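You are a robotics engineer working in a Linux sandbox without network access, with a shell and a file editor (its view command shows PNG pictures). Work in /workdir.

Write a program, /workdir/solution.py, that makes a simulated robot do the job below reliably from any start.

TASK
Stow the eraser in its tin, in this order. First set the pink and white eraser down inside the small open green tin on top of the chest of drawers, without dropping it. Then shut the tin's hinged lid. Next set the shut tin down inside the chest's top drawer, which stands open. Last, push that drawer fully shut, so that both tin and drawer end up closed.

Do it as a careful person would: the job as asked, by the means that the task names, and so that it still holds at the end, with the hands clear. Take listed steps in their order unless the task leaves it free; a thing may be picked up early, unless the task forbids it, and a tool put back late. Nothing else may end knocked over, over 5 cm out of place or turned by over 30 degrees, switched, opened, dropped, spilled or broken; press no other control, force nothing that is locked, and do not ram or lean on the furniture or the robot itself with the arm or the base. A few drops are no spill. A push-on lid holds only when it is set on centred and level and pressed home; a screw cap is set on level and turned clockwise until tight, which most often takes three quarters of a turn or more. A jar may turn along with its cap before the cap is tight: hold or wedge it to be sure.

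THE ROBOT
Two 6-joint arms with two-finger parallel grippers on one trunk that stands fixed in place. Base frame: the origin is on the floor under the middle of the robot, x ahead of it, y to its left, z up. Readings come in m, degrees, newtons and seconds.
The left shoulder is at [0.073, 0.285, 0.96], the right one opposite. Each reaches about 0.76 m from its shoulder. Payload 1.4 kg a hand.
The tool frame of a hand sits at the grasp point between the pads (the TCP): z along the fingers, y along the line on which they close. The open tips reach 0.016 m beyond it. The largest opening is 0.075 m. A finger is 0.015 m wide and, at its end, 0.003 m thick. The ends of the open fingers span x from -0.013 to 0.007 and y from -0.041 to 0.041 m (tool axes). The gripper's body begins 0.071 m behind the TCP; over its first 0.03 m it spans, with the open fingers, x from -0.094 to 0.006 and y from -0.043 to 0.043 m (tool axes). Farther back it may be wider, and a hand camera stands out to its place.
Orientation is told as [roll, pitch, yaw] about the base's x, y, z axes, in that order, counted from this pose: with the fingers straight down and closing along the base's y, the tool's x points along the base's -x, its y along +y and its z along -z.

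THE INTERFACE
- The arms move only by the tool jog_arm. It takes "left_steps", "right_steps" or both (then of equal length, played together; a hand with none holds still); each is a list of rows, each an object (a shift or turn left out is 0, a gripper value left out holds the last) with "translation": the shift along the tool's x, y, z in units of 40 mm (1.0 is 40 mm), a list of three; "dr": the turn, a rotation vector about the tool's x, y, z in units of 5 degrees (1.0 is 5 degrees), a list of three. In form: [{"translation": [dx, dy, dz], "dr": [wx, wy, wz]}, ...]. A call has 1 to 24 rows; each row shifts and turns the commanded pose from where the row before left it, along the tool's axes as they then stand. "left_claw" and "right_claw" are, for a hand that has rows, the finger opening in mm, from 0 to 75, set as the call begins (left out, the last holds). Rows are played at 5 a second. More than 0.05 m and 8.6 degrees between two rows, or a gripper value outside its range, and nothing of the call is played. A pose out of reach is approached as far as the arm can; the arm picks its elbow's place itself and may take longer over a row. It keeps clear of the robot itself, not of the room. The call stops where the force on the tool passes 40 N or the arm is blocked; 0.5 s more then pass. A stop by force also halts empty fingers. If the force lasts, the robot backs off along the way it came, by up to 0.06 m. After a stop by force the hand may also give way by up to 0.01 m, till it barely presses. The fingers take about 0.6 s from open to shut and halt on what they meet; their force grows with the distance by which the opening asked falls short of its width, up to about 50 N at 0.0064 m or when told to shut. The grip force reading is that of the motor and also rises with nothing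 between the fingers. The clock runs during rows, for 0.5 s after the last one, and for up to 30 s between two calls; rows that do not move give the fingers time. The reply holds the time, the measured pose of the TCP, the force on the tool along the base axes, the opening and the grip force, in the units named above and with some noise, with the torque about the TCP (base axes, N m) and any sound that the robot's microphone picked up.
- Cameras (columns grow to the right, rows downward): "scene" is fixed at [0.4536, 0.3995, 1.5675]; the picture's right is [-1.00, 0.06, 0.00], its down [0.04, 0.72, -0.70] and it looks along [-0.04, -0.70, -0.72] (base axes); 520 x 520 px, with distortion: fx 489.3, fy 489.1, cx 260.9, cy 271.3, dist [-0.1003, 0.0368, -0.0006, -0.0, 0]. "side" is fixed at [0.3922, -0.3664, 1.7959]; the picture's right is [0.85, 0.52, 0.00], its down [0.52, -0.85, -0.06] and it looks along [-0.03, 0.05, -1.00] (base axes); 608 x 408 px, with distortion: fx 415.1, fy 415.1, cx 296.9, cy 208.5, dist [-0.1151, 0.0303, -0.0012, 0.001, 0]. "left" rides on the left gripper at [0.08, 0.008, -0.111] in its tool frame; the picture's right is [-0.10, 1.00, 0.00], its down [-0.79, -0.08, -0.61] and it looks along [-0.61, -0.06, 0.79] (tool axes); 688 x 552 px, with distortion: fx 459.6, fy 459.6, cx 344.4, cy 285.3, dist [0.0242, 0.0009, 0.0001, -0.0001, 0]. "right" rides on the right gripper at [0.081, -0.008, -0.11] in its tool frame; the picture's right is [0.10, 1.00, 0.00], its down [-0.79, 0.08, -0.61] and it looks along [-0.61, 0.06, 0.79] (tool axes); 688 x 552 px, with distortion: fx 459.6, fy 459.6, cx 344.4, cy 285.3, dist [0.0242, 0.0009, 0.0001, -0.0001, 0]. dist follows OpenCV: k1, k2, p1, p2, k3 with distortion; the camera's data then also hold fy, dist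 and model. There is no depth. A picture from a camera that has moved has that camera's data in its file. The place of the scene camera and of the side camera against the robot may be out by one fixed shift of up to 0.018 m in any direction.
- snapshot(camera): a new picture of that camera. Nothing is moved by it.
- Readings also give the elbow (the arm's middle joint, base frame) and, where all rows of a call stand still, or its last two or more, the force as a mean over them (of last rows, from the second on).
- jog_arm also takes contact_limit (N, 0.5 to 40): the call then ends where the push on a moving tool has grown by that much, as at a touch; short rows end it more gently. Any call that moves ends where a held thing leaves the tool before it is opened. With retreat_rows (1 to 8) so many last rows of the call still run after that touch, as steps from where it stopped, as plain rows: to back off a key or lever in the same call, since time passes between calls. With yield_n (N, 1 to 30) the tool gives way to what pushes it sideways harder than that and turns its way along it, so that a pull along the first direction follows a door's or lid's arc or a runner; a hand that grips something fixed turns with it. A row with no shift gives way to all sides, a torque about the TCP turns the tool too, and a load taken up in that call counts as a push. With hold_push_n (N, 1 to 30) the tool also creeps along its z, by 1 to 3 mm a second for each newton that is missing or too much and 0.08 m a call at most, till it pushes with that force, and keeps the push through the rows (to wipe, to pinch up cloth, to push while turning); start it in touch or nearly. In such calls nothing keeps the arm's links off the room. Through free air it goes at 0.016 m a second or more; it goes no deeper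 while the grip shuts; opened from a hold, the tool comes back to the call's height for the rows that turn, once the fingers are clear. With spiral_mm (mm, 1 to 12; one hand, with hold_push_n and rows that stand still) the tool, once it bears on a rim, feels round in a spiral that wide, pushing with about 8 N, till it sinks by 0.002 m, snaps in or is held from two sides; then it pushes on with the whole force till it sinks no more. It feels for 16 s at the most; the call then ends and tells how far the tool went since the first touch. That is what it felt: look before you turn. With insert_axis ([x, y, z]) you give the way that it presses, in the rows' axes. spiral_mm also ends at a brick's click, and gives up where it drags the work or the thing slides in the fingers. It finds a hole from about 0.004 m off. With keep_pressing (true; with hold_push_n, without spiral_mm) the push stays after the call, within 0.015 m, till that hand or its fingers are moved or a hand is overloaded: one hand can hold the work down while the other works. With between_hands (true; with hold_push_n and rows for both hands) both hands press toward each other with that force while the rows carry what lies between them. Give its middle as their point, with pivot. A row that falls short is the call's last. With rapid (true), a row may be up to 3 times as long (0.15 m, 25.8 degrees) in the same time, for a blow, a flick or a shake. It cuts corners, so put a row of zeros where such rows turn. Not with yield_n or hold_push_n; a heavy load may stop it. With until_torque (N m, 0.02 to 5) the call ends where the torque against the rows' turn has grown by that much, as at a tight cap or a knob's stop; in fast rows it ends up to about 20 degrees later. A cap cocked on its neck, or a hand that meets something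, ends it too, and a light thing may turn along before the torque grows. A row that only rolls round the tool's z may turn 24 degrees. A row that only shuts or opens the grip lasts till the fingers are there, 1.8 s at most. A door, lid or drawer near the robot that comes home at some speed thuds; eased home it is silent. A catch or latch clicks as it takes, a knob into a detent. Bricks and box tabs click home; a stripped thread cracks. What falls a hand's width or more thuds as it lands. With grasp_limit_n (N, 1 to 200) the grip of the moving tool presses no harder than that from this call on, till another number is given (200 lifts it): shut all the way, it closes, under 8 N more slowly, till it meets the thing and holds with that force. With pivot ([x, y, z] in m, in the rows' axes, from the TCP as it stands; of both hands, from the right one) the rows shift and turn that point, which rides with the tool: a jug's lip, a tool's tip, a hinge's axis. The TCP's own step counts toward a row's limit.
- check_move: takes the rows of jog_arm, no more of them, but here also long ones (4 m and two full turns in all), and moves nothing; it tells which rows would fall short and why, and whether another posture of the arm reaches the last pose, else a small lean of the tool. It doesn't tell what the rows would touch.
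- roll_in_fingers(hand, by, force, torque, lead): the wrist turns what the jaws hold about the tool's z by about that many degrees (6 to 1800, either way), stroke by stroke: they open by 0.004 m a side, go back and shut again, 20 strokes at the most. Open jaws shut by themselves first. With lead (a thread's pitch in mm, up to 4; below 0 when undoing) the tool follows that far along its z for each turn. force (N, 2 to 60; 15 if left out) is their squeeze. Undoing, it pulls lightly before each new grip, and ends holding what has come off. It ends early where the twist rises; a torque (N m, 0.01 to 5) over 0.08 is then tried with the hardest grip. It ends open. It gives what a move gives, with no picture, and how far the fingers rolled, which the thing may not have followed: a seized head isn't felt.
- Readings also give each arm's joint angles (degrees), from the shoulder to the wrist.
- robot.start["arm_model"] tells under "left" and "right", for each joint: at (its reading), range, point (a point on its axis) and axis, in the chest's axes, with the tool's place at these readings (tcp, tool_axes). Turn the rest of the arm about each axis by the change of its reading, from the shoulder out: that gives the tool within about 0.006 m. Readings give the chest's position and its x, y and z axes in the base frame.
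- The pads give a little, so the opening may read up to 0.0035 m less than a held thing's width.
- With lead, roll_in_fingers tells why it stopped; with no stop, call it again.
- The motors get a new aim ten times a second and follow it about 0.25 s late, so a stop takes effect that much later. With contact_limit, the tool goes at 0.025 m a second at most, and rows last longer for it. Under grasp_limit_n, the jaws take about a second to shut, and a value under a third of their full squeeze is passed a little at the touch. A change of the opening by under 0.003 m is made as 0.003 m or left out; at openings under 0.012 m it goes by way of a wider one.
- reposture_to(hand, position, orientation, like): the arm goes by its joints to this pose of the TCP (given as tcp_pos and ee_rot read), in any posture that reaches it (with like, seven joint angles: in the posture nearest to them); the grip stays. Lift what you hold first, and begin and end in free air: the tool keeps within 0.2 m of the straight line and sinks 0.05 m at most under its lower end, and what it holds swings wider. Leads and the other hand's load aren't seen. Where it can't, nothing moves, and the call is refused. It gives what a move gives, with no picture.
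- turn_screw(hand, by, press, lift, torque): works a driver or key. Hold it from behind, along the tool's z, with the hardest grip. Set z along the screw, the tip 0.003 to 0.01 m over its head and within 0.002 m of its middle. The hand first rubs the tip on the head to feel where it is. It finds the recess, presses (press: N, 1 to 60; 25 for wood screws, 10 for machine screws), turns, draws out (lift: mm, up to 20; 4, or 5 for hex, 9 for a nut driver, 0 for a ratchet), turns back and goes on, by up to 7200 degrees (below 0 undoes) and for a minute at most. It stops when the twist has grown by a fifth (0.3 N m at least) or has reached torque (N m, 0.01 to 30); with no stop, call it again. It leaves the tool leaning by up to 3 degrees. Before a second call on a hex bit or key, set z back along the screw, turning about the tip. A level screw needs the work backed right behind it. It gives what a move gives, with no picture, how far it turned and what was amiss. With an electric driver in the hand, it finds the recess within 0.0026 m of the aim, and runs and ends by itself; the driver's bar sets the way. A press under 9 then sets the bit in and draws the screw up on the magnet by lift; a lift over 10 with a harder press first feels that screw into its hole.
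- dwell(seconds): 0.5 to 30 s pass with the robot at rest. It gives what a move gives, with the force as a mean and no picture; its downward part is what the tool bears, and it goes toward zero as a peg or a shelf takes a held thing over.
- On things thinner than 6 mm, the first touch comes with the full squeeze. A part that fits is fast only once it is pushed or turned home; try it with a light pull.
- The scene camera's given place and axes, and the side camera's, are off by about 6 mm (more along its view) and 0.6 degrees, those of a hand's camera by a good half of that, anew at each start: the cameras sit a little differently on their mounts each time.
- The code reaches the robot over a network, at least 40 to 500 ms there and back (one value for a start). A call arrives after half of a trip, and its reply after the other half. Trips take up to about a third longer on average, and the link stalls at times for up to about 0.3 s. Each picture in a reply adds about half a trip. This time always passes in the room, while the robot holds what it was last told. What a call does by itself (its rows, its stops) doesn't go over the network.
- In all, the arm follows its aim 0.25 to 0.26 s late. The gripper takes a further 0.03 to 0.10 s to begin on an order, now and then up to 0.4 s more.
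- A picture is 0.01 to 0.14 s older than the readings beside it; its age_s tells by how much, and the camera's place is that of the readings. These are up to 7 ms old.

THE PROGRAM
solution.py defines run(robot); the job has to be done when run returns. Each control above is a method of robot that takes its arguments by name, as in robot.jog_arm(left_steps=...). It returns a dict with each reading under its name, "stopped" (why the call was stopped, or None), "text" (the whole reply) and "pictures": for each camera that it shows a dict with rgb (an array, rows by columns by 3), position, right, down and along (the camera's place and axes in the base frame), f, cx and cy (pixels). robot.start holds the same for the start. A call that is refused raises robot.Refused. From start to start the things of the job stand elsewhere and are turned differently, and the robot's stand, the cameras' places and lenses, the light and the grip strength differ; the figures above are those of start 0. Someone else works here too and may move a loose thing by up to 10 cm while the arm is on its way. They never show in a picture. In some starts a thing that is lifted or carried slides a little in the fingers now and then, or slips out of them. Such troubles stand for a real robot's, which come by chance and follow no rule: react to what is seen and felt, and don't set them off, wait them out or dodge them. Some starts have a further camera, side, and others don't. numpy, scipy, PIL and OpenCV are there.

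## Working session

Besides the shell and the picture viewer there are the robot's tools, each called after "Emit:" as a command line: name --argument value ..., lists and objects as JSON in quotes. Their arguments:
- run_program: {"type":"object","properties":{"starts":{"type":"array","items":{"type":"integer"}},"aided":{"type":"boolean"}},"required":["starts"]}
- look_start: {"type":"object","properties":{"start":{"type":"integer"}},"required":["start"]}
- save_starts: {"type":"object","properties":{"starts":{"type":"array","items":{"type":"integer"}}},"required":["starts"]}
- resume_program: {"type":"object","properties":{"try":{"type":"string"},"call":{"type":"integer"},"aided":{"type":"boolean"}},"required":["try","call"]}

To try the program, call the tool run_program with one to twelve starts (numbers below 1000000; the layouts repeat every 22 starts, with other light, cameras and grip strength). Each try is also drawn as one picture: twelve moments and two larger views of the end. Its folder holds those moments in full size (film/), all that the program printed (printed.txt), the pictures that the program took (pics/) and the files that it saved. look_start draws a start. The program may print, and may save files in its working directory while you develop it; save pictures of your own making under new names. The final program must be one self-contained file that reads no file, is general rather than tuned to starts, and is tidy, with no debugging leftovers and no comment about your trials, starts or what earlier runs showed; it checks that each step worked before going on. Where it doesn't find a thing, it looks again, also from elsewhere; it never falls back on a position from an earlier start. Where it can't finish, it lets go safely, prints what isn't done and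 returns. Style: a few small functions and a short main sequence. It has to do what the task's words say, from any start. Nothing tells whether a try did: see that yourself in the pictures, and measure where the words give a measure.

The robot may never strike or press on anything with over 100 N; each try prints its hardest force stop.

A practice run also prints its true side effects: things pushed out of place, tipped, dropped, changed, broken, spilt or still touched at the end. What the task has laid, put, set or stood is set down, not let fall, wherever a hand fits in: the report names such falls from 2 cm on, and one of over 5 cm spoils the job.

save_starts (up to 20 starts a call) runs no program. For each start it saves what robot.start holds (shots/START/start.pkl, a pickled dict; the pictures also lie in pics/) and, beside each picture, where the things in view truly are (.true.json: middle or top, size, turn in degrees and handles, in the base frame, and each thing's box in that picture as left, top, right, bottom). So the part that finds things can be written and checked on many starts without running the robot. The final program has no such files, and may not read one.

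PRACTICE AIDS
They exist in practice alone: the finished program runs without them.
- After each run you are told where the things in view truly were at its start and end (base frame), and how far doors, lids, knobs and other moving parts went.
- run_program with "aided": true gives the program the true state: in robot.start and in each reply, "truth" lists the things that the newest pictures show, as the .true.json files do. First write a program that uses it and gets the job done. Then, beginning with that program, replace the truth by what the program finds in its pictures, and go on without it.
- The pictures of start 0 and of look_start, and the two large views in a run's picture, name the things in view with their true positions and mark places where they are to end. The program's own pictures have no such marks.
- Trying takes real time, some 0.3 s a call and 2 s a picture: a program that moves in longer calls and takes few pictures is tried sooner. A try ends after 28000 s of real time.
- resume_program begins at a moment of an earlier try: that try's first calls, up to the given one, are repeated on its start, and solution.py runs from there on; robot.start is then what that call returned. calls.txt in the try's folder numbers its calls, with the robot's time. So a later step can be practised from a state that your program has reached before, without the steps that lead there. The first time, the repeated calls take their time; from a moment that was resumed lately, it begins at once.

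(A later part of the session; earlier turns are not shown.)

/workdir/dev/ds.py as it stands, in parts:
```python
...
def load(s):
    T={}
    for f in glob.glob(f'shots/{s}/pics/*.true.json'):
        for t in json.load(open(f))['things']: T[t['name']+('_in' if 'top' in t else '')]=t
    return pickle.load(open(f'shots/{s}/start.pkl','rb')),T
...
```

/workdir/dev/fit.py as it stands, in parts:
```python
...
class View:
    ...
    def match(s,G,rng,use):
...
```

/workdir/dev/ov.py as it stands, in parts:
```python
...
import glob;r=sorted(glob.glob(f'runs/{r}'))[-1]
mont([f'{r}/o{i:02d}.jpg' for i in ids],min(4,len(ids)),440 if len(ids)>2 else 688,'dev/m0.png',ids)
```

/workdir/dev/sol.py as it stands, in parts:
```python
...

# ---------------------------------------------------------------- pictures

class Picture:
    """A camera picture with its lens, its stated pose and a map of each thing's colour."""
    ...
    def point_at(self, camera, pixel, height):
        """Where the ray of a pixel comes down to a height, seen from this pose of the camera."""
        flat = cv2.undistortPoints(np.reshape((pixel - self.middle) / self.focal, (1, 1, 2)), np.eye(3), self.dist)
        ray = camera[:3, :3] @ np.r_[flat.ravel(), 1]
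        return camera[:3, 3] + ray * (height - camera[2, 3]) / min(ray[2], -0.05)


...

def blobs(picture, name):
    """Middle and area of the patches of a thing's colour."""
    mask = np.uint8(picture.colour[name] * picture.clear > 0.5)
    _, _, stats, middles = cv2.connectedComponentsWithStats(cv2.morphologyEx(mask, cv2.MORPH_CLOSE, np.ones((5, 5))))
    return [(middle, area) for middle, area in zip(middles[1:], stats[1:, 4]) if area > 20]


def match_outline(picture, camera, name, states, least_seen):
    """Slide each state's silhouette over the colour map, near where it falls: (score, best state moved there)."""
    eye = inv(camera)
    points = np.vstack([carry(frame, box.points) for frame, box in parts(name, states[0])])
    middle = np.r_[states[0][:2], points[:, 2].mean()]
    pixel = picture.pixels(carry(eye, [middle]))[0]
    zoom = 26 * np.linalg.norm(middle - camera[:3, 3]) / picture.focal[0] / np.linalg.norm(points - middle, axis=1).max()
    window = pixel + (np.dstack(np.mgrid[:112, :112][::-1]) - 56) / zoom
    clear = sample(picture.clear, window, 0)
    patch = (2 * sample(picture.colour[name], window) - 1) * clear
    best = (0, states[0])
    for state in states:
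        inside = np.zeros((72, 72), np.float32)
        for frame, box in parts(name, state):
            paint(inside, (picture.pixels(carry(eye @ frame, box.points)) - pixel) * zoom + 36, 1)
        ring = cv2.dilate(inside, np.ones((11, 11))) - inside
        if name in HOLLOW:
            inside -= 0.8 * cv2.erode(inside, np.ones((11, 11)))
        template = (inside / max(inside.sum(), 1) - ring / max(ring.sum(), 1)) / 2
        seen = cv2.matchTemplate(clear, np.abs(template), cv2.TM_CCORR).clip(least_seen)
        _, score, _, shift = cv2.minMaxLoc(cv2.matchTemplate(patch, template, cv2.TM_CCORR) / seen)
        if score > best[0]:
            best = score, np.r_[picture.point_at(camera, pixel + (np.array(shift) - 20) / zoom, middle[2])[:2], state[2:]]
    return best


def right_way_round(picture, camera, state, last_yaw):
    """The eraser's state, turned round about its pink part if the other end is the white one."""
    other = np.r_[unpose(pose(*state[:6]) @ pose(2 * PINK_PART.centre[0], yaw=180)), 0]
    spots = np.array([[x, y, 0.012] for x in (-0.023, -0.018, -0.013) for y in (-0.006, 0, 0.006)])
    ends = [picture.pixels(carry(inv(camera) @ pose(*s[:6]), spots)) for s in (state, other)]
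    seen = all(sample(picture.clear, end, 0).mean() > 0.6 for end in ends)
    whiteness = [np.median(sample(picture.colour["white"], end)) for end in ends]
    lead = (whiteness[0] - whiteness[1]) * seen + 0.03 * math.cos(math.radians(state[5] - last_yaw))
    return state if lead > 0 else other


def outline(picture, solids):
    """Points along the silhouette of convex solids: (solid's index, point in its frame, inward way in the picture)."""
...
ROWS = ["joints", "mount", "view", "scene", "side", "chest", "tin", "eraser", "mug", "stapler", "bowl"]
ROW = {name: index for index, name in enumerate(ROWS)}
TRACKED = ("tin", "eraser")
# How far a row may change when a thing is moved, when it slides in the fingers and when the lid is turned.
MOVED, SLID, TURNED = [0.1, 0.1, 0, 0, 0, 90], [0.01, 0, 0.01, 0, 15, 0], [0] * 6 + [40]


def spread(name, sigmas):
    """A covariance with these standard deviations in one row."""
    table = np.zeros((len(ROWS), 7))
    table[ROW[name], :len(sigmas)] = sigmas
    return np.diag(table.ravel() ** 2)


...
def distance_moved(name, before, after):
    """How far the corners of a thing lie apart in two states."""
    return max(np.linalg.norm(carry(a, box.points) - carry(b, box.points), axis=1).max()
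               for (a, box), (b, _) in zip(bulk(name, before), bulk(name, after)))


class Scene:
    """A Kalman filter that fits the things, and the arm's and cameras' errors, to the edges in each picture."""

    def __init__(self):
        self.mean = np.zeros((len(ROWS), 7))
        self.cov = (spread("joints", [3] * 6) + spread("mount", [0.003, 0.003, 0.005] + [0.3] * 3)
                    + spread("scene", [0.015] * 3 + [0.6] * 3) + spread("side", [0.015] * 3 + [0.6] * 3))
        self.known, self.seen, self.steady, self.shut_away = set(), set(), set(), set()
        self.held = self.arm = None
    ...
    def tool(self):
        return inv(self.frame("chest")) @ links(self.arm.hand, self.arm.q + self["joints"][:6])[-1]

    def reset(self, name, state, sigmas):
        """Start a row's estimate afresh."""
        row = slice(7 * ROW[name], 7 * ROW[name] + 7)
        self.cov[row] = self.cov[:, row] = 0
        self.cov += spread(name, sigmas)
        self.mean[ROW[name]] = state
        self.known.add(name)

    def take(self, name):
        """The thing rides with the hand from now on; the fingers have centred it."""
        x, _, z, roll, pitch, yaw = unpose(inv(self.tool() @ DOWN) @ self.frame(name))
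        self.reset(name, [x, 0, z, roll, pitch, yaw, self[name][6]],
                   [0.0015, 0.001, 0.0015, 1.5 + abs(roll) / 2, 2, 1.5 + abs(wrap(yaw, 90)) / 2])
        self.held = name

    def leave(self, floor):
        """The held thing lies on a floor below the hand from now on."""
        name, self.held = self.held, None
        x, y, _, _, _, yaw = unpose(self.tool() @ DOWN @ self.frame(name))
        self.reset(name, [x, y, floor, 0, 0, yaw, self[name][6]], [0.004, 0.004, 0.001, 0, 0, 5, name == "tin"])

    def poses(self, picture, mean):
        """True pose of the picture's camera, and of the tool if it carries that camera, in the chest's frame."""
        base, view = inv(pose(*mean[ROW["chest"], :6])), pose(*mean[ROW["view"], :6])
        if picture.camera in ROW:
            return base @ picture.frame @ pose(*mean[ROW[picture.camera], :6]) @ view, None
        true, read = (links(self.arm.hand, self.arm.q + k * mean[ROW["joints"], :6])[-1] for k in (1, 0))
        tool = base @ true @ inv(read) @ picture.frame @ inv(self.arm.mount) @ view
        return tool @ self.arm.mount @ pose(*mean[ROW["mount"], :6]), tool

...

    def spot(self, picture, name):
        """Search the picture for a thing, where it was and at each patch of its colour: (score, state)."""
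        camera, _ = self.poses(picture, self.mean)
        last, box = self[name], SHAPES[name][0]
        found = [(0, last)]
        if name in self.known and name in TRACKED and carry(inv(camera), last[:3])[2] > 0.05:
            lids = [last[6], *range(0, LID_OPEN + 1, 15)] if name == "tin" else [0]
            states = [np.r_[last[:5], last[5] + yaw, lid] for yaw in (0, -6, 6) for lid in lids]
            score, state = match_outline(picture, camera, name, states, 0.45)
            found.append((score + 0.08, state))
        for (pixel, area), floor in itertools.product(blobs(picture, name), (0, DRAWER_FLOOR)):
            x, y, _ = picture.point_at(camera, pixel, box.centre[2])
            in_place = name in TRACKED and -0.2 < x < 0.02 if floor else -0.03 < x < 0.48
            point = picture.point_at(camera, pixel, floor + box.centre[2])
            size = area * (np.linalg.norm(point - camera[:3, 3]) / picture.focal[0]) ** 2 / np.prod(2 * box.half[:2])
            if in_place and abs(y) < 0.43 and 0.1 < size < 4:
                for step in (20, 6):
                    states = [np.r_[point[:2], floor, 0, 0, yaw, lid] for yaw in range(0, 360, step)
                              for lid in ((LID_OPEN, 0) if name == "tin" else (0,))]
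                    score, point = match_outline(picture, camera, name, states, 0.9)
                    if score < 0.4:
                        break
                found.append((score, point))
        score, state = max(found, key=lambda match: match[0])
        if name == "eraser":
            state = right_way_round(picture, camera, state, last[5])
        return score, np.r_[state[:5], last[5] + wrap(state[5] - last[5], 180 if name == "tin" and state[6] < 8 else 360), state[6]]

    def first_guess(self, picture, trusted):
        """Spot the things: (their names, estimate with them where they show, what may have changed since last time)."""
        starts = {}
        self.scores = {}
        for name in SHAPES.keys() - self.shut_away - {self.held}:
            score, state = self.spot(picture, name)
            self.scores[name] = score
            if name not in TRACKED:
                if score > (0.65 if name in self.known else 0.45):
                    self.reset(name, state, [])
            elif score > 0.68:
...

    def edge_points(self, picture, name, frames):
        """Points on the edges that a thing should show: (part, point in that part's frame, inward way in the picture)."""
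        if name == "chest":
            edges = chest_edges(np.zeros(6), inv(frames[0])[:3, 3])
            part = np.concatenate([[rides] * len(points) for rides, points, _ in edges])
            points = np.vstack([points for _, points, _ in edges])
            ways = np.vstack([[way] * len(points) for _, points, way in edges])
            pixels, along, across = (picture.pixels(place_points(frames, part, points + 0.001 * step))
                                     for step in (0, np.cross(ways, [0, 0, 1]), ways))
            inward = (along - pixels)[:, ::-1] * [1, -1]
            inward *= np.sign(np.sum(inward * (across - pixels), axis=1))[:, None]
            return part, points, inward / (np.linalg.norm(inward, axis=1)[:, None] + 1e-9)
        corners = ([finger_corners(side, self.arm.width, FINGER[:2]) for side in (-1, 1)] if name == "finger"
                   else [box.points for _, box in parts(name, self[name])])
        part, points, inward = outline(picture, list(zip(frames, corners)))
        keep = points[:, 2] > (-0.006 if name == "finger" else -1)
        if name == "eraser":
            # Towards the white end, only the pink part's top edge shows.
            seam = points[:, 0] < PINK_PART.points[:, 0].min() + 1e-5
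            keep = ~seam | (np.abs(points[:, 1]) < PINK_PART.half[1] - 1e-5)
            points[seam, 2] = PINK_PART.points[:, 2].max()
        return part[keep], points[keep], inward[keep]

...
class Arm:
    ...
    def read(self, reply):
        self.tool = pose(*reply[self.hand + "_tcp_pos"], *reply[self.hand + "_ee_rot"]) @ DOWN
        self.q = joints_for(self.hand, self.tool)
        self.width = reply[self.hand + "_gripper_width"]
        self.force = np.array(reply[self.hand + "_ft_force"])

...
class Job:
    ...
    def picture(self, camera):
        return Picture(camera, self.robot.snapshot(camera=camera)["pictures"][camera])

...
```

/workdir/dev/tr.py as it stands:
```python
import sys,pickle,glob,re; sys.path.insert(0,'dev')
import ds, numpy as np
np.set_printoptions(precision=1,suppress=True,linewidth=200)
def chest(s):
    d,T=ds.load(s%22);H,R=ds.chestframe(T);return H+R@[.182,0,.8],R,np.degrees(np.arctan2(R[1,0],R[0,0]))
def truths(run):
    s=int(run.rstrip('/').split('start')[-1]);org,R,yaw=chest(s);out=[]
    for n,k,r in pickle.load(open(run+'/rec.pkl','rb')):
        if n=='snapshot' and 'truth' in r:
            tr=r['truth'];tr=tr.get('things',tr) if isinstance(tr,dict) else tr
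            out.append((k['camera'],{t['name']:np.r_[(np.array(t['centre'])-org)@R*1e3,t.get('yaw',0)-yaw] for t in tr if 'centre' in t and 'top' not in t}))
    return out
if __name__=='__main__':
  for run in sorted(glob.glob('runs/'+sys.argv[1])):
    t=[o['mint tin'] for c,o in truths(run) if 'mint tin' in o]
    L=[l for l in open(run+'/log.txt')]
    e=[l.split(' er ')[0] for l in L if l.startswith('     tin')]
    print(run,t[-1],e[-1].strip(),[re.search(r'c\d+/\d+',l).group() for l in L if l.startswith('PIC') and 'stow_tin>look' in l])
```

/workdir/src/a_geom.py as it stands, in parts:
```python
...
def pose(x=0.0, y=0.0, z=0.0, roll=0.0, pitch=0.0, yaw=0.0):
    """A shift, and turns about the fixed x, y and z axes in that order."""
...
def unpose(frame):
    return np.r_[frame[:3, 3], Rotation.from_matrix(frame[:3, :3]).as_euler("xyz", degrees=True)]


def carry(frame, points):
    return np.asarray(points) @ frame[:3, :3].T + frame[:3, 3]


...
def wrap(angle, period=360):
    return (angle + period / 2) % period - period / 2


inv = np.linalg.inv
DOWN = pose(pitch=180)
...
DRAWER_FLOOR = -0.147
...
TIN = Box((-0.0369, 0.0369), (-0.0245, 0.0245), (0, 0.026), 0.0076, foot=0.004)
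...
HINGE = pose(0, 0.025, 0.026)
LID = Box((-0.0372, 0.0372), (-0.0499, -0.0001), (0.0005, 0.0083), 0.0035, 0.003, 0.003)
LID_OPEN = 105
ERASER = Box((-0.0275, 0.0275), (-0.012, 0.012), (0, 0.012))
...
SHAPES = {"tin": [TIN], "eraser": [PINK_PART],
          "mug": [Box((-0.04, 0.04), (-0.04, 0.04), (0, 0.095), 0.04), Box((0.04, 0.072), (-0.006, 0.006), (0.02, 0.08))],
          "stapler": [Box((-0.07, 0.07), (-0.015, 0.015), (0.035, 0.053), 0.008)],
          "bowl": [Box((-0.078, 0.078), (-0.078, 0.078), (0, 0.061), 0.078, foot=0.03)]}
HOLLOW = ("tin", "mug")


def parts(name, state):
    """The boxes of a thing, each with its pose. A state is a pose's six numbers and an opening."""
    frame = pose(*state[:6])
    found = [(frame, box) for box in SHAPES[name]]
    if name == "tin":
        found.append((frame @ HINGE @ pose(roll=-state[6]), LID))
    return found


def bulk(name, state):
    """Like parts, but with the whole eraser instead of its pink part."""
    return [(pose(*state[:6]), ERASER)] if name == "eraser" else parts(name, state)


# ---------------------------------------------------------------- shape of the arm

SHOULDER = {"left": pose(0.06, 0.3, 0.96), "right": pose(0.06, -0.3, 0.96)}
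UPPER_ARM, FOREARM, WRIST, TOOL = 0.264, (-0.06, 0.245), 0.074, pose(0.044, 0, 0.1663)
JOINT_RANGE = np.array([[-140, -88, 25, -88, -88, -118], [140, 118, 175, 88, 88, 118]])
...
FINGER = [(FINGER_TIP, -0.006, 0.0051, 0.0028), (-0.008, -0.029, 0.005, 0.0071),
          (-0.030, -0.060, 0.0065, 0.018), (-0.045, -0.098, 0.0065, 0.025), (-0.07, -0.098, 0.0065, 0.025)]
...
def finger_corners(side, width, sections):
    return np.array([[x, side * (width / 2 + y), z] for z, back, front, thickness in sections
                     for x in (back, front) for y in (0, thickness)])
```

```bash
cd /workdir; export OMP_NUM_THREADS=1 OPENBLAS_NUM_THREADS=1; (python dev/replay.py '008_start[0-4]' v o > dev/r1.txt 2>&1 & python dev/replay.py '008_start[6-9]' v o > dev/r2.txt 2>&1; python dev/replay.py '008_start1?' v o >> dev/r2.txt 2>&1; wait); grep -h '^runs' dev/r1.txt dev/r2.txt; python - <<'E'
import re
for f in('dev/r1.txt','dev/r2.txt'):
    for l in open(f):
        m=re.match(r'\d+ \w+ seen (\w*) st (\w*) (\d+)',l)
        if m:
            e=[abs(float(x)) for b in re.findall(r'\[([^]]*)\]',l) for x in b.split()]
            if set(m[1])-set('cf')!=set(m[2]) or int(m[3])>25 or max(e+[0])>3.5: print(l.strip())
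        elif l.startswith('runs'): print('  ^',l.split()[0])
        else: print(l.strip()[:150])
E
```

```text
runs/008_start0 n 23 err med 0.7 max 4.8 dq [-0.9 -0.9  1.2 -0.8 -1.6  3.3] 2.3s/pic
runs/008_start1 n 19 err med 0.8 max 1.5 dq [ 1.1  0.7 -0.7  1.9  1.2 -1.4] 3.4s/pic
runs/008_start2 n 23 err med 1.4 max 6.2 dq [ 0.4  0.2 -1.1 -2.2  1.7  1.9] 2.6s/pic
runs/008_start4 n 40 err med 1.1 max 29.7 dq [-0.   1.2  0.2  2.5 -0.4 -0.4] 5.9s/pic
runs/008_start6 n 23 err med 1.4 max 3.6 dq [ 0.8 -1.   0.6 -0.3  0.4 -0. ] 2.6s/pic
runs/008_start7 n 22 err med 1.5 max 5.5 dq [-0.7  0.5 -0.7  2.2 -1.6  3.5] 2.5s/pic
runs/008_start8 n 20 err med 1.1 max 2.5 dq [-0.5 -1.1  1.7  1.   0.3  3.6] 3.7s/pic
runs/008_start9 n 17 err med 3.2 max 8.1 dq [ 0.5 -0.8  2.4  2.4  0.6 -0.2] 2.9s/pic
runs/008_start10 n 22 err med 1.1 max 5.1 dq [-0.  -0.4  0.3 -1.4  0.2  4. ] 2.3s/pic
runs/008_start11 n 28 err med 1.7 max 4.7 dq [ 0.  -0.1  0.2  2.5  0.9 -0.3] 1.9s/pic
runs/008_start12 n 16 err med 3.0 max 3.9 dq [ 0.3 -0.7  1.4 -2.2 -1.1  1.8] 4.9s/pic
10 ri seen et st et 14 c0/2 e55/56 t113/129 t0.97  t[-0.3 -0.3  0. ] 0.4 eH[ 1.5  3.7 -4.4] -0.3 lid 105
11 ri seen et st et 13 e56/57 t114/120 t0.98  t[-0.3 -0.4  0. ] 0.3 eH[ 1.5  2.5 -4.8] -0.2 lid 105
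13 ri seen et st et 8 c3/3 e67/68 t137/168 e0.94 t0.87  t[-0.7  0.3  0. ] 0.3 e[ 2.1  4.1 -1.6] -0.1 lid 105
  ^ runs/008_start0
16 ri seen cet st t 18 c25/25 e58/58 t42/42 e0.80 t0.73  t[-0.3 -1.5  0. ] -0.1 e[-1.  -0.6 -0. ] 0.2 lid 104
  ^ runs/008_start1
9 ri seen et st e 43 c7/7 e97/100 t25/34 e1.01 t0.86  t[-6.2 -5.3  0. ] 4.4 e[-0.2 -1.1 -0. ] 0.2 lid -4
11 ri seen et st e 50 e62/62 t119/125 t0.96  t[-2.6 -0.3  0. ] 0.0 eH[ 1.3  1.9 -5.3] -0.5 lid 104
12 ri seen et st et 5 e62/62 t134/142 t0.96  t[-2.6 -0.7  0. ] 0.2 eH[ 0.7  2.1 -5.6] -0.0 lid 104
14 ri seen et st et 9 c0/1 e58/60 t127/154 e0.89 t0.88  t[-1.9  2.1  0. ] -0.6 e[ 1.9  3.8 -1.9] 0.2 lid 104
15 ri seen et st et 27 c1/1 e45/68 t116/140 e0.88 t0.87  t[-1.3  2.1  0. ] -0.5 e[-0.3  1.1 -2. ] 0.3 lid 104
21 ri seen ct st t 5 c19/19 t29/31   tH[ 0.1  4.2 -0.3] -0.7 lid 0
23 ri seen ct st t 3 c20/20 t39/42 t0.95  t[-0.4  4.8 -0.5] -0.2 lid 0
  ^ runs/008_start2
17 ri seen et st  33 c0/2 e68/68 t112/124 e1.02 t1.00  t[-9.3  8.9  0. ] -1.0 e[-9.1  8.  -0.2] -0.6 lid 105
18 sc seen cet st  36 c153/158 e10/17 t15/15 e0.83 t0.85  t[0.6 1.3 0. ] 1.0 e[ 9.8 29.7 -0.2] 31.8 lid 105
21 sc seen cet st t 24 c159/167 e17/17 t16/17 e0.86 t0.94  t[-0.2  1.3  0. ] -0.1 e[-1.2 -0.1 -0.2] -1.7 lid 105
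26 ri seen ct st  18 c23/25 t13/16 e0.08 t0.98  t[-2.  29.1  0. ] 0.5 lid 105
27 sc seen ct st  17 c149/158 t14/18 e0.64 t0.82  t[-0.4  0.4  0. ] -2.1 lid 105
34 si seen cet st t 22 c157/157 e9/17 t36/44 e0.71 t1.00  t[-0.   0.8  0. ] -0.2 e[-2.5  1.2  0.3] 21.7 lid 105
37 si seen cet st t 18 c150/151 e19/19 t28/38 e0.83 t0.80  t[-0.2  0.9  0. ] -0.5 e[ 3.3 -2.8  0.3] 0.5 lid 105
40 si seen cet st t 22 c145/151 e16/19 t38/44 e0.89 t0.99  t[-0.1  0.8  0. ] -0.5 e[ 8.5 18.8  0.2] -1.0 lid 105
  ^ runs/008_start4
6 ri seen cet st t 13 t52/54 c11/11 e76/78 t1.00 e0.91  t[ 0.2 -0.2  0. ] -0.2 e[ 1.1 -0.1 -0. ] 0.1 lid 105
13 ri seen cet st et 12 t154/159 c20/23 e84/84 t0.88 e0.90  t[-0.  -3.5  0. ] -0.1 e[-0.2 -3.6 -1.5] 0.4 lid 105
  ^ runs/008_start6
9 ri seen e st  16 c2/2 e62/62 t0.67  eH[ 4.1  1.4 -3.9] -0.8 lid 105
10 ri seen cet st et 5 t118/148 c29/30 e62/62 t0.99  t[-0.2 -1.5  0. ] 0.3 eH[ 5.5 -0.8 -4. ] -1.4 lid 105
11 ri seen cet st et 5 t114/133 c28/29 e62/62 t0.99  t[-0.2 -1.5  0. ] 0.3 eH[ 5.1 -0.7 -4.7] -0.6 lid 105
13 ri seen cet st t 14 t117/127 c22/22 e63/63 t0.92 e0.98  t[0.9 0.3 0. ] -0.6 e[ 1.9  0.4 -1.4] -1.2 lid 105
14 ri seen cet st et 27 t95/121 c13/13 e46/69 t0.85 e0.86  t[0.1 0.9 0. ] 0.4 e[ 1.6  0.4 -1.1] -0.7 lid 105
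  ^ runs/008_start7
  ^ runs/008_start8
3 ri seen cft st t 8 t136/150 c21/21 f104/119 t0.94 e0.31  t[-0.1 -8.1  0. ] 0.1 lid 105
4 ri seen ct st t 5 t131/150 c30/30 t0.98 e0.08  t[-0.2 -8.1  0. ] -0.0 lid 105
5 ri seen ct st t 3 t158/166 c13/13 t0.98 e0.08  t[-0.1 -8.   0. ] 0.0 lid 105
6 ri seen ce st  20 c12/12 e81/82 t0.08 e0.98  e[ 4.4 -0.3 -0. ] 0.6 lid 106
7 ri seen e st e 4 c7/7 e78/80 t0.28 e0.93  e[ 5.2 -0.5 -0. ] 0.3 lid 106
8 ri seen e st  16 c10/10 e94/94 t0.00 e0.87  e[ 4.4 -1.3 -0. ] -0.2 lid 106
9 ri seen ce st  17 c11/11 e76/76 t0.19 e0.93  e[ 5.  0. -0.] 0.1 lid 105
10 ri seen et st t 16 t67/76 c0/2 e71/78 t0.96 e1.03  t[-0.1 -3.3  0. ] -0.0 e[-0.5 -0.6 -0. ] 0.6 lid 105
  ^ runs/008_start9
9 ri seen ce st  17 e56/56 c15/15 t0.08  eH[ 1.7 -4.3 -3.4] 0.2 lid 105
10 ri seen et st et 13 e55/55 c6/6 t104/122 t0.99  t[-0.  -1.2  0. ] -0.3 eH[ 5.1  0.8 -4.1] -0.3 lid 105
11 ri seen et st et 6 e56/56 c9/9 t111/124 t0.99  t[-0.2 -1.2  0. ] -0.3 eH[ 4.9  1.  -5.1] -0.4 lid 105
  ^ runs/008_start10
19 ri seen et st et 19 e70/73 c3/3 t133/148 t0.86 e0.98  t[ 1.5 -4.4  0. ] 0.7 e[ 2.  -4.7 -1.7] 1.1 lid 105
20 ri seen et st et 19 e48/52 c3/3 t108/130 t0.77 e0.98  t[ 1.6 -4.5  0. ] 0.6 e[ 1.6 -4.7  0.1] 1.1 lid 105
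26 ri seen ct st t 12 c14/19 t43/51   tH[-1.3 -3.7  0.8] 1.1 lid -0
27 ri seen t st t 6 c6/8 t47/54   tH[-0.8 -4.3  1.3] 0.6 lid -0
  ^ runs/008_start11
12 ri seen et st et 5 e75/75 c9/9 t99/113 t0.98 e0.96  t[-1.4 -3.9  0. ] 0.2 e[-1.8 -3.1 -0. ] -0.2 lid 105
13 ri seen cet st et 7 e73/76 c13/14 t85/89 t1.00 e0.92  t[-1.5 -3.8  0. ] 0.2 e[-1.8 -3.  -0. ] -0.2 lid 105
14 ri seen et st et 7 e73/73 c8/8 t131/144 t0.98 e1.02  t[-1.5 -3.7  0. ] 0.2 e[-1.7 -3.  -0. ] -0.2 lid 105
15 ri seen et st et 5 e74/74 c8/8 t95/112 t1.00 e0.95  t[-1.5 -3.9  0. ] 0.2 e[-1.8 -3.1 -0. ] -0.2 lid 105
16 ri seen cet st et 7 e75/75 c14/14 t88/91 t1.00 e0.92  t[-1.5 -3.8  0. ] 0.2 e[-1.8 -2.9 -0. ] -0.2 lid 105
  ^ runs/008_start12
```

```bash
cd /workdir; export OMP_NUM_THREADS=1; python - <<'E'
import sys,pickle; sys.path.insert(0,'dev')
from sol import *
out=[]
for s,i in ((0,10),(7,10),(10,10),(2,11),(7,8),(8,8)):
    rec=pickle.load(open(f'runs/008_start{s}/rec.pkl','rb'));n0=len([c for c in rec[0][2]['pictures'] if c in('scene','side')])
    P=[r['pictures'][k['camera']] for n,k,r in rec if n=='snapshot'][i-n0-1]
    o=cv2.imread(f'runs/008_start{s}/o{i:02d}.jpg');y0=150 if i>=10 else 30
    a=np.clip(P['rgb'][...,::-1]*1.5,0,255).astype(np.uint8);c=np.repeat((Picture('right',P).colour['eraser']*255).astype(np.uint8)[...,None],3,2)
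    out.append(np.vstack([cv2.resize(x[y0:y0+190,285:425],None,fx=2,fy=2,interpolation=cv2.INTER_CUBIC) for x in (a,o,c)]))
cv2.imwrite('dev/m0.png',np.hstack(out))
E
```

```text
(no output)
```

View /workdir/dev/m0.png

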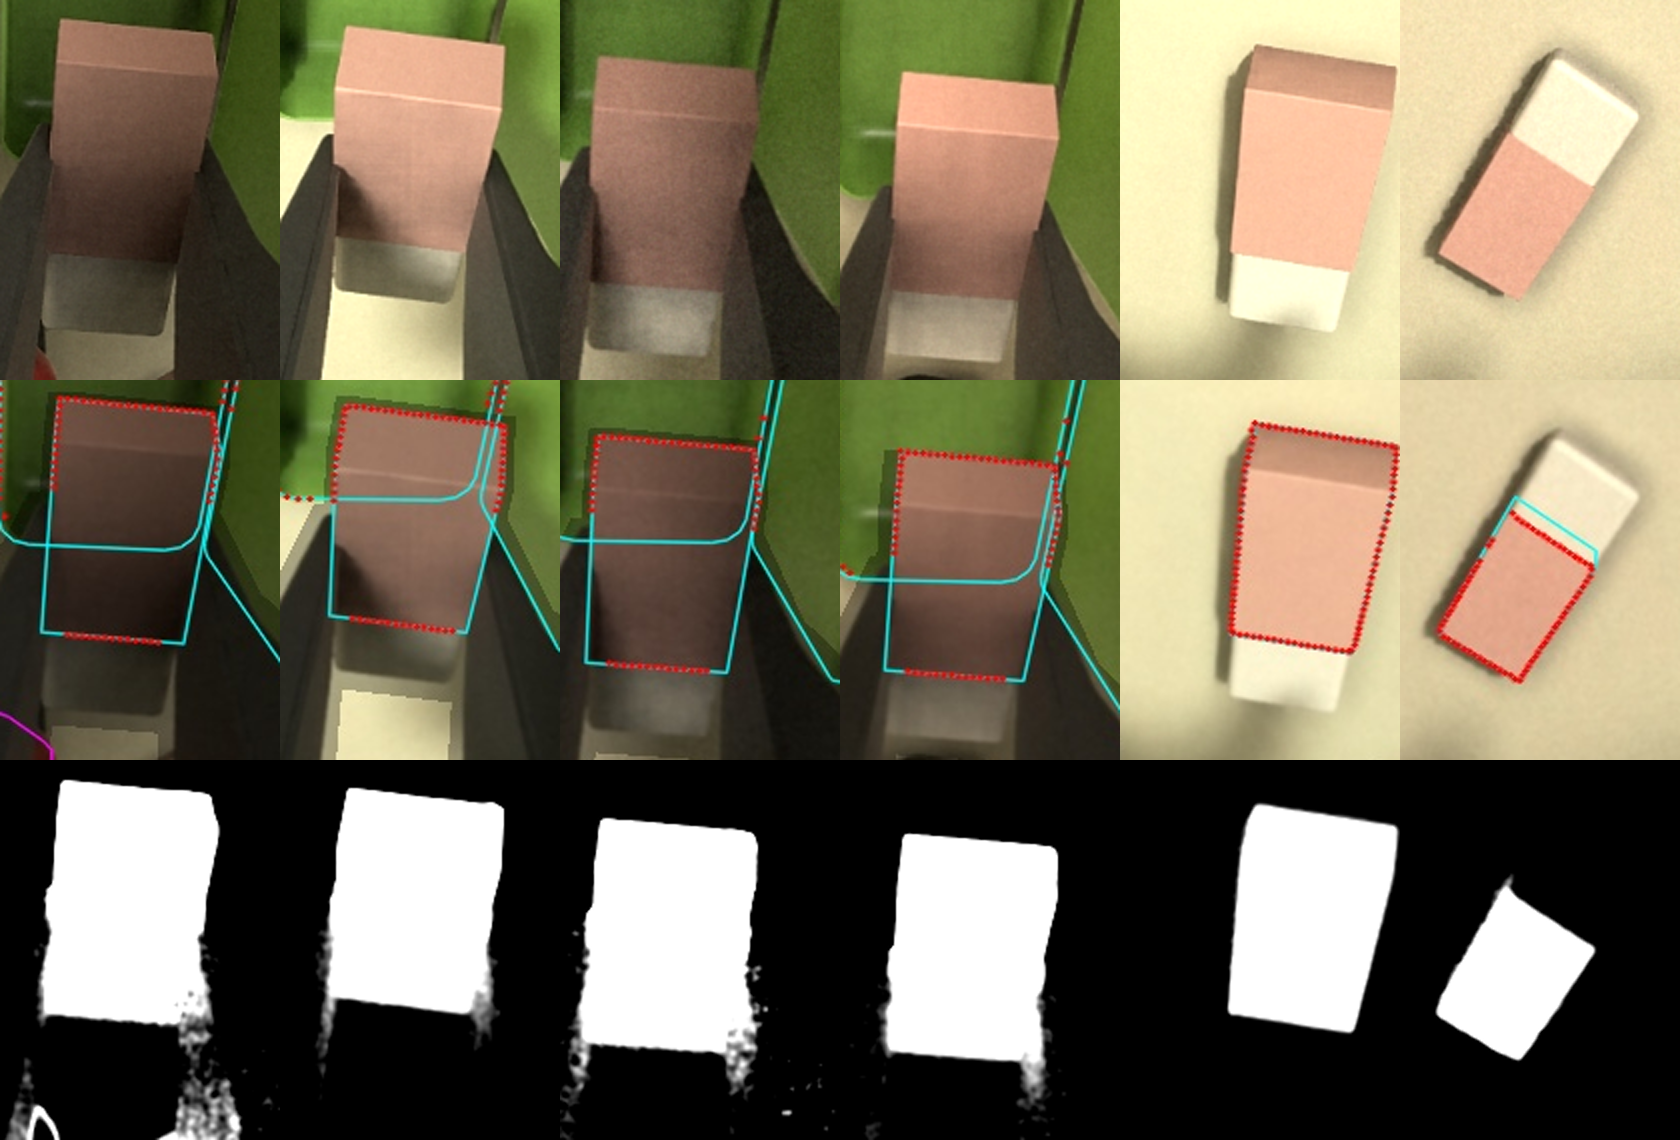

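```bash
cd /workdir; python - <<'E'
p='src/a_geom.py'; s=open(p).read()
old=s[s.index("def parts(name, state):"):s.index("# ---------------------------------------------------------------- shape of the arm")]
s=s.replace(old,'''def parts(name, state):
    """The boxes of a thing, each with its pose. A state is a pose's six numbers and the lid's angle or rubber's squash."""
    frame = pose(*state[:6])
    if name == "tin":
        return [(frame, TIN), (frame @ HINGE @ pose(roll=-state[6]), LID)]
    return [(frame @ np.diag([1, 1 - state[6], 1, 1]), box) for box in SHAPES[name]]


def bulk(name, state):
    """Like parts, but with the whole eraser instead of its pink part."""
    return [(pose(*state[:6]), ERASER)] if name == "eraser" else parts(name, state)


def corners(name, state):
    return np.vstack([carry(frame, box.points) for frame, box in bulk(name, state)])


''')
open(p,'w').write(s)
p='src/d_scene.py'; s=open(p).read()
s=s.replace('''# How far a row may change when a thing is moved, when it slides in the fingers and when the lid is turned.
MOVED, SLID, TURNED = [0.1, 0.1, 0, 0, 0, 90], [0.01, 0, 0.01, 0, 15, 0], [0] * 6 + [40]
''','''# How far a row may change when a thing is nudged, is moved, slides in the fingers, or has its lid turned.
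NUDGED, MOVED = [0.007, 0.007, 0, 0, 0, 8], [0.1, 0.1, 0, 0, 0, 90]
SLID, TURNED = [0.01, 0, 0.01, 0, 15, 0], [0, 0, 0, 0, 0, 0, 40]
''')
old=s[s.index('    """How far the corners of a thing'):s.index("class Scene")]
s=s.replace(old,'''    return np.linalg.norm(corners(name, before) - corners(name, after), axis=1).max()


''')
old=s[s.index("    def take(self"):s.index("    def poses(")]
s=s.replace(old,'''    def take(self, name):
        """The thing rides with the hand from now on; the fingers have centred it."""
        x, _, z, roll, pitch, yaw = unpose(inv(self.tool() @ DOWN) @ self.frame(name))
        last, doubt = (0.03, 0.02) if name == "eraser" else (self[name][6], 0)
        self.reset(name, [x, 0, z, roll, pitch, yaw, last],
                   [0.0015, 0.001, 0.0015, 1.5 + abs(roll) / 2, 2, 1.5 + abs(wrap(yaw, 90)) / 2, doubt])
        self.held = name

    def leave(self, floor):
        """The held thing lies on a floor below the hand from now on."""
        name, self.held = self.held, None
        x, y, _, _, _, yaw = unpose(self.tool() @ DOWN @ self.frame(name))
        last, doubt = (0, 0) if name == "eraser" else (self[name][6], 2)
        self.reset(name, [x, y, floor, 0, 0, yaw, last], [0.004, 0.004, 0.001, 0, 0, 5, doubt])

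''')
old=s[s.index("    def spot(self"):s.index("    def edge_points(")]
s=s.replace(old,'''    def spot(self, picture, name):
        """Search the picture for a thing, where it was and at each patch of its colour: (score, state)."""
        camera, _ = self.poses(picture, self.mean)
        last, found = self[name], [(0, self[name])]
        if name in self.known and carry(inv(camera), last[:3])[2] > 0.05:
            score, state = match_outline(picture, camera, name, [last + [0, 0, 0, 0, 0, yaw, 0] for yaw in (0, -6, 6)], 0.45)
            found.append((score + 0.08 if distance_moved(name, last, state) < 0.015 else 0, state))
        if found[-1][0] < 0.95:
            found += [match_any_turn(picture, camera, name, place) for place in likely_places(picture, camera, name)]
        score, state = max(found, key=lambda match: match[0])
        if name == "eraser":
            state = right_way_round(picture, camera, state, last[5])
        period = 180 if name == "tin" and state[6] < 8 else 360
        return score, np.r_[state[:5], last[5] + wrap(state[5] - last[5], period), state[6]]

    def first_guess(self, picture, trusted):
        """Spot the things: (their names, estimate with them where they show, what may have changed since last time)."""
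        starts, doubts = {}, []
        self.scores = {}
        for name in sorted(SHAPES.keys() - self.shut_away - {self.held}):
            score, state = self.spot(picture, name)
            self.scores[name] = score
            if name not in TRACKED:
                if score > (0.65 if name in self.known else 0.45):
                    self.reset(name, state, [])
            elif score > 0.68:
                starts[name] = state
                if name not in self.known or abs(state[2] - self[name][2]) > 0.05:
                    self.reset(name, state, MOVED + [10 * (name == "tin")])
                elif name not in trusted:
                    doubts.append(spread(name, NUDGED if distance_moved(name, self[name], state) < 0.015 else MOVED))
                    doubts += [spread(name, TURNED)] * int(abs(state[6] - self[name][6]) > 7)
        guess = np.array([starts.get(name, self[name]) for name in ROWS])
        if self.held and picture.camera not in ROW:
            return [*starts, self.held], guess, doubts + [spread(self.held, SLID)]
        return list(starts), guess, doubts

''')
s=s.replace('''        corners = ([finger_corners(side, self.arm.width, FINGER[:2]) for side in (-1, 1)] if name == "finger"
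                   else [box.points for _, box in parts(name, self[name])])
        part, points, inward = outline(picture, list(zip(frames, corners)))''','''        solids = ([finger_corners(side, self.arm.width, FINGER[:2]) for side in (-1, 1)] if name == "finger"
                  else [box.points for _, box in parts(name, self[name])])
        part, points, inward = outline(picture, list(zip(frames, solids)))''')
open(p,'w').write(s)
p='src/c_match.py'; s=open(p).read()
old=s[s.index("def blobs("):s.index("def match_outline(")]
s=s.replace(old,'''def likely_places(picture, camera, name):
    """Places on the chest's top or in its drawer where a patch of about the thing's colour and size shows."""
    box, mask = SHAPES[name][0], np.uint8(picture.colour[name] * picture.clear > 0.5)
    _, _, stats, middles = cv2.connectedComponentsWithStats(cv2.morphologyEx(mask, cv2.MORPH_CLOSE, np.ones((5, 5))))
    for (pixel, area), floor in itertools.product(zip(middles[1:], stats[1:, 4]), (0, DRAWER_FLOOR)):
        x, y, _ = picture.point_at(camera, pixel, box.centre[2])
        point = picture.point_at(camera, pixel, floor + box.centre[2])
        size = area * (np.linalg.norm(point - camera[:3, 3]) / picture.focal[0]) ** 2 / np.prod(2 * box.half[:2])
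        in_sight = x < 0.02 and -0.15 < point[0] < 0.15 and name in TRACKED if floor else -0.03 < x < 0.48
        if in_sight and abs(y) < 0.43 and area > 20 and 0.1 < size < 4:
            yield np.r_[point[:2], floor]


''')
s=s.replace('''def right_way_round(''','''def match_any_turn(picture, camera, name, place):
    """The thing's best match near a place, at first in coarse steps of its turn and its lid, then in fine ones."""
    coarse, fine = ((LID_OPEN, 50, 0), range(0, LID_OPEN + 1, 15)) if name == "tin" else ((0,), (0,))
    states = [np.r_[place, 0, 0, yaw, lid] for yaw in range(0, 360, 12) for lid in coarse]
    score, state = match_outline(picture, camera, name, states, 0.9)
    if score < 0.4:
        return score, state
    states = [np.r_[state[:5], state[5] + yaw, lid] for yaw in (0, -4, 4, -8, 8, 180, 176, 184) for lid in fine]
    return match_outline(picture, camera, name, states, 0.9)


def right_way_round(''')
open(p,'w').write(s)
p='src/d_scene.py'; s=open(p).read(); s=s.replace('TRACKED = ("tin", "eraser")\n',''); open(p,'w').write(s)
p='src/a_geom.py'; s=open(p).read(); s=s.replace('HOLLOW = ("tin", "mug")','TRACKED, HOLLOW = ("tin", "eraser"), ("tin", "mug")'); open(p,'w').write(s)
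E
cat src/[a-z]_*.py > dev/sol.py; cat dev/t_fixed.py
```

```text
import sys,time; sys.path.insert(0,'dev')
import ds,dbg; from sol import *
np.set_printoptions(precision=3,suppress=True);o=[]
for s in range(int(sys.argv[1]),int(sys.argv[2])):
    d,T=ds.load(s);H,R=ds.chestframe(T);org=H+R@[.182,0,0];yaw=np.degrees(np.arctan2(R[1,0],R[0,0]));out=f'{s:2d} '
    for c in('scene','side'):
        p=Picture(c,d['pictures'][c]);sc,st=find_chest(p,p.frame);S=Scene();S.reset('chest',st,[.02,.03,0,0,0,2,.02]);t=time.time();S.update(p)
        C=inv(S.frame('chest'));f=lambda n:S[n][:2]
        out+=f'{c} open {S["chest"][6]:.3f} '
        for n,k in(('tin','mint tin'),('eraser','eraser')):
            if n in S.known and k in T:
                e=(f(n)-((T[k]['centre']-org)@R)[:2])*1e3;out+=f'{n[0]} {S.scores[n]:.2f} {e[0]:3.0f} {e[1]:3.0f} {wrap(S[n][5]+yaw-T[k]["yaw"]):4.0f} '
            else: out+=f'{n[0]} {S.scores[n]:.2f} ------------ '
        out+=f'lid {S["tin"][6]:3.0f} w {abs(getattr(S,"lead",0)):.2f} '+' '.join(f'{S.scores[n]:.2f}' for n in('mug','stapler','bowl'))+' | '
        cv2.imwrite(f'/tmp/f_{c}_{s}.png',dbg.draw(S,p,2))
    print(out,flush=True)
```

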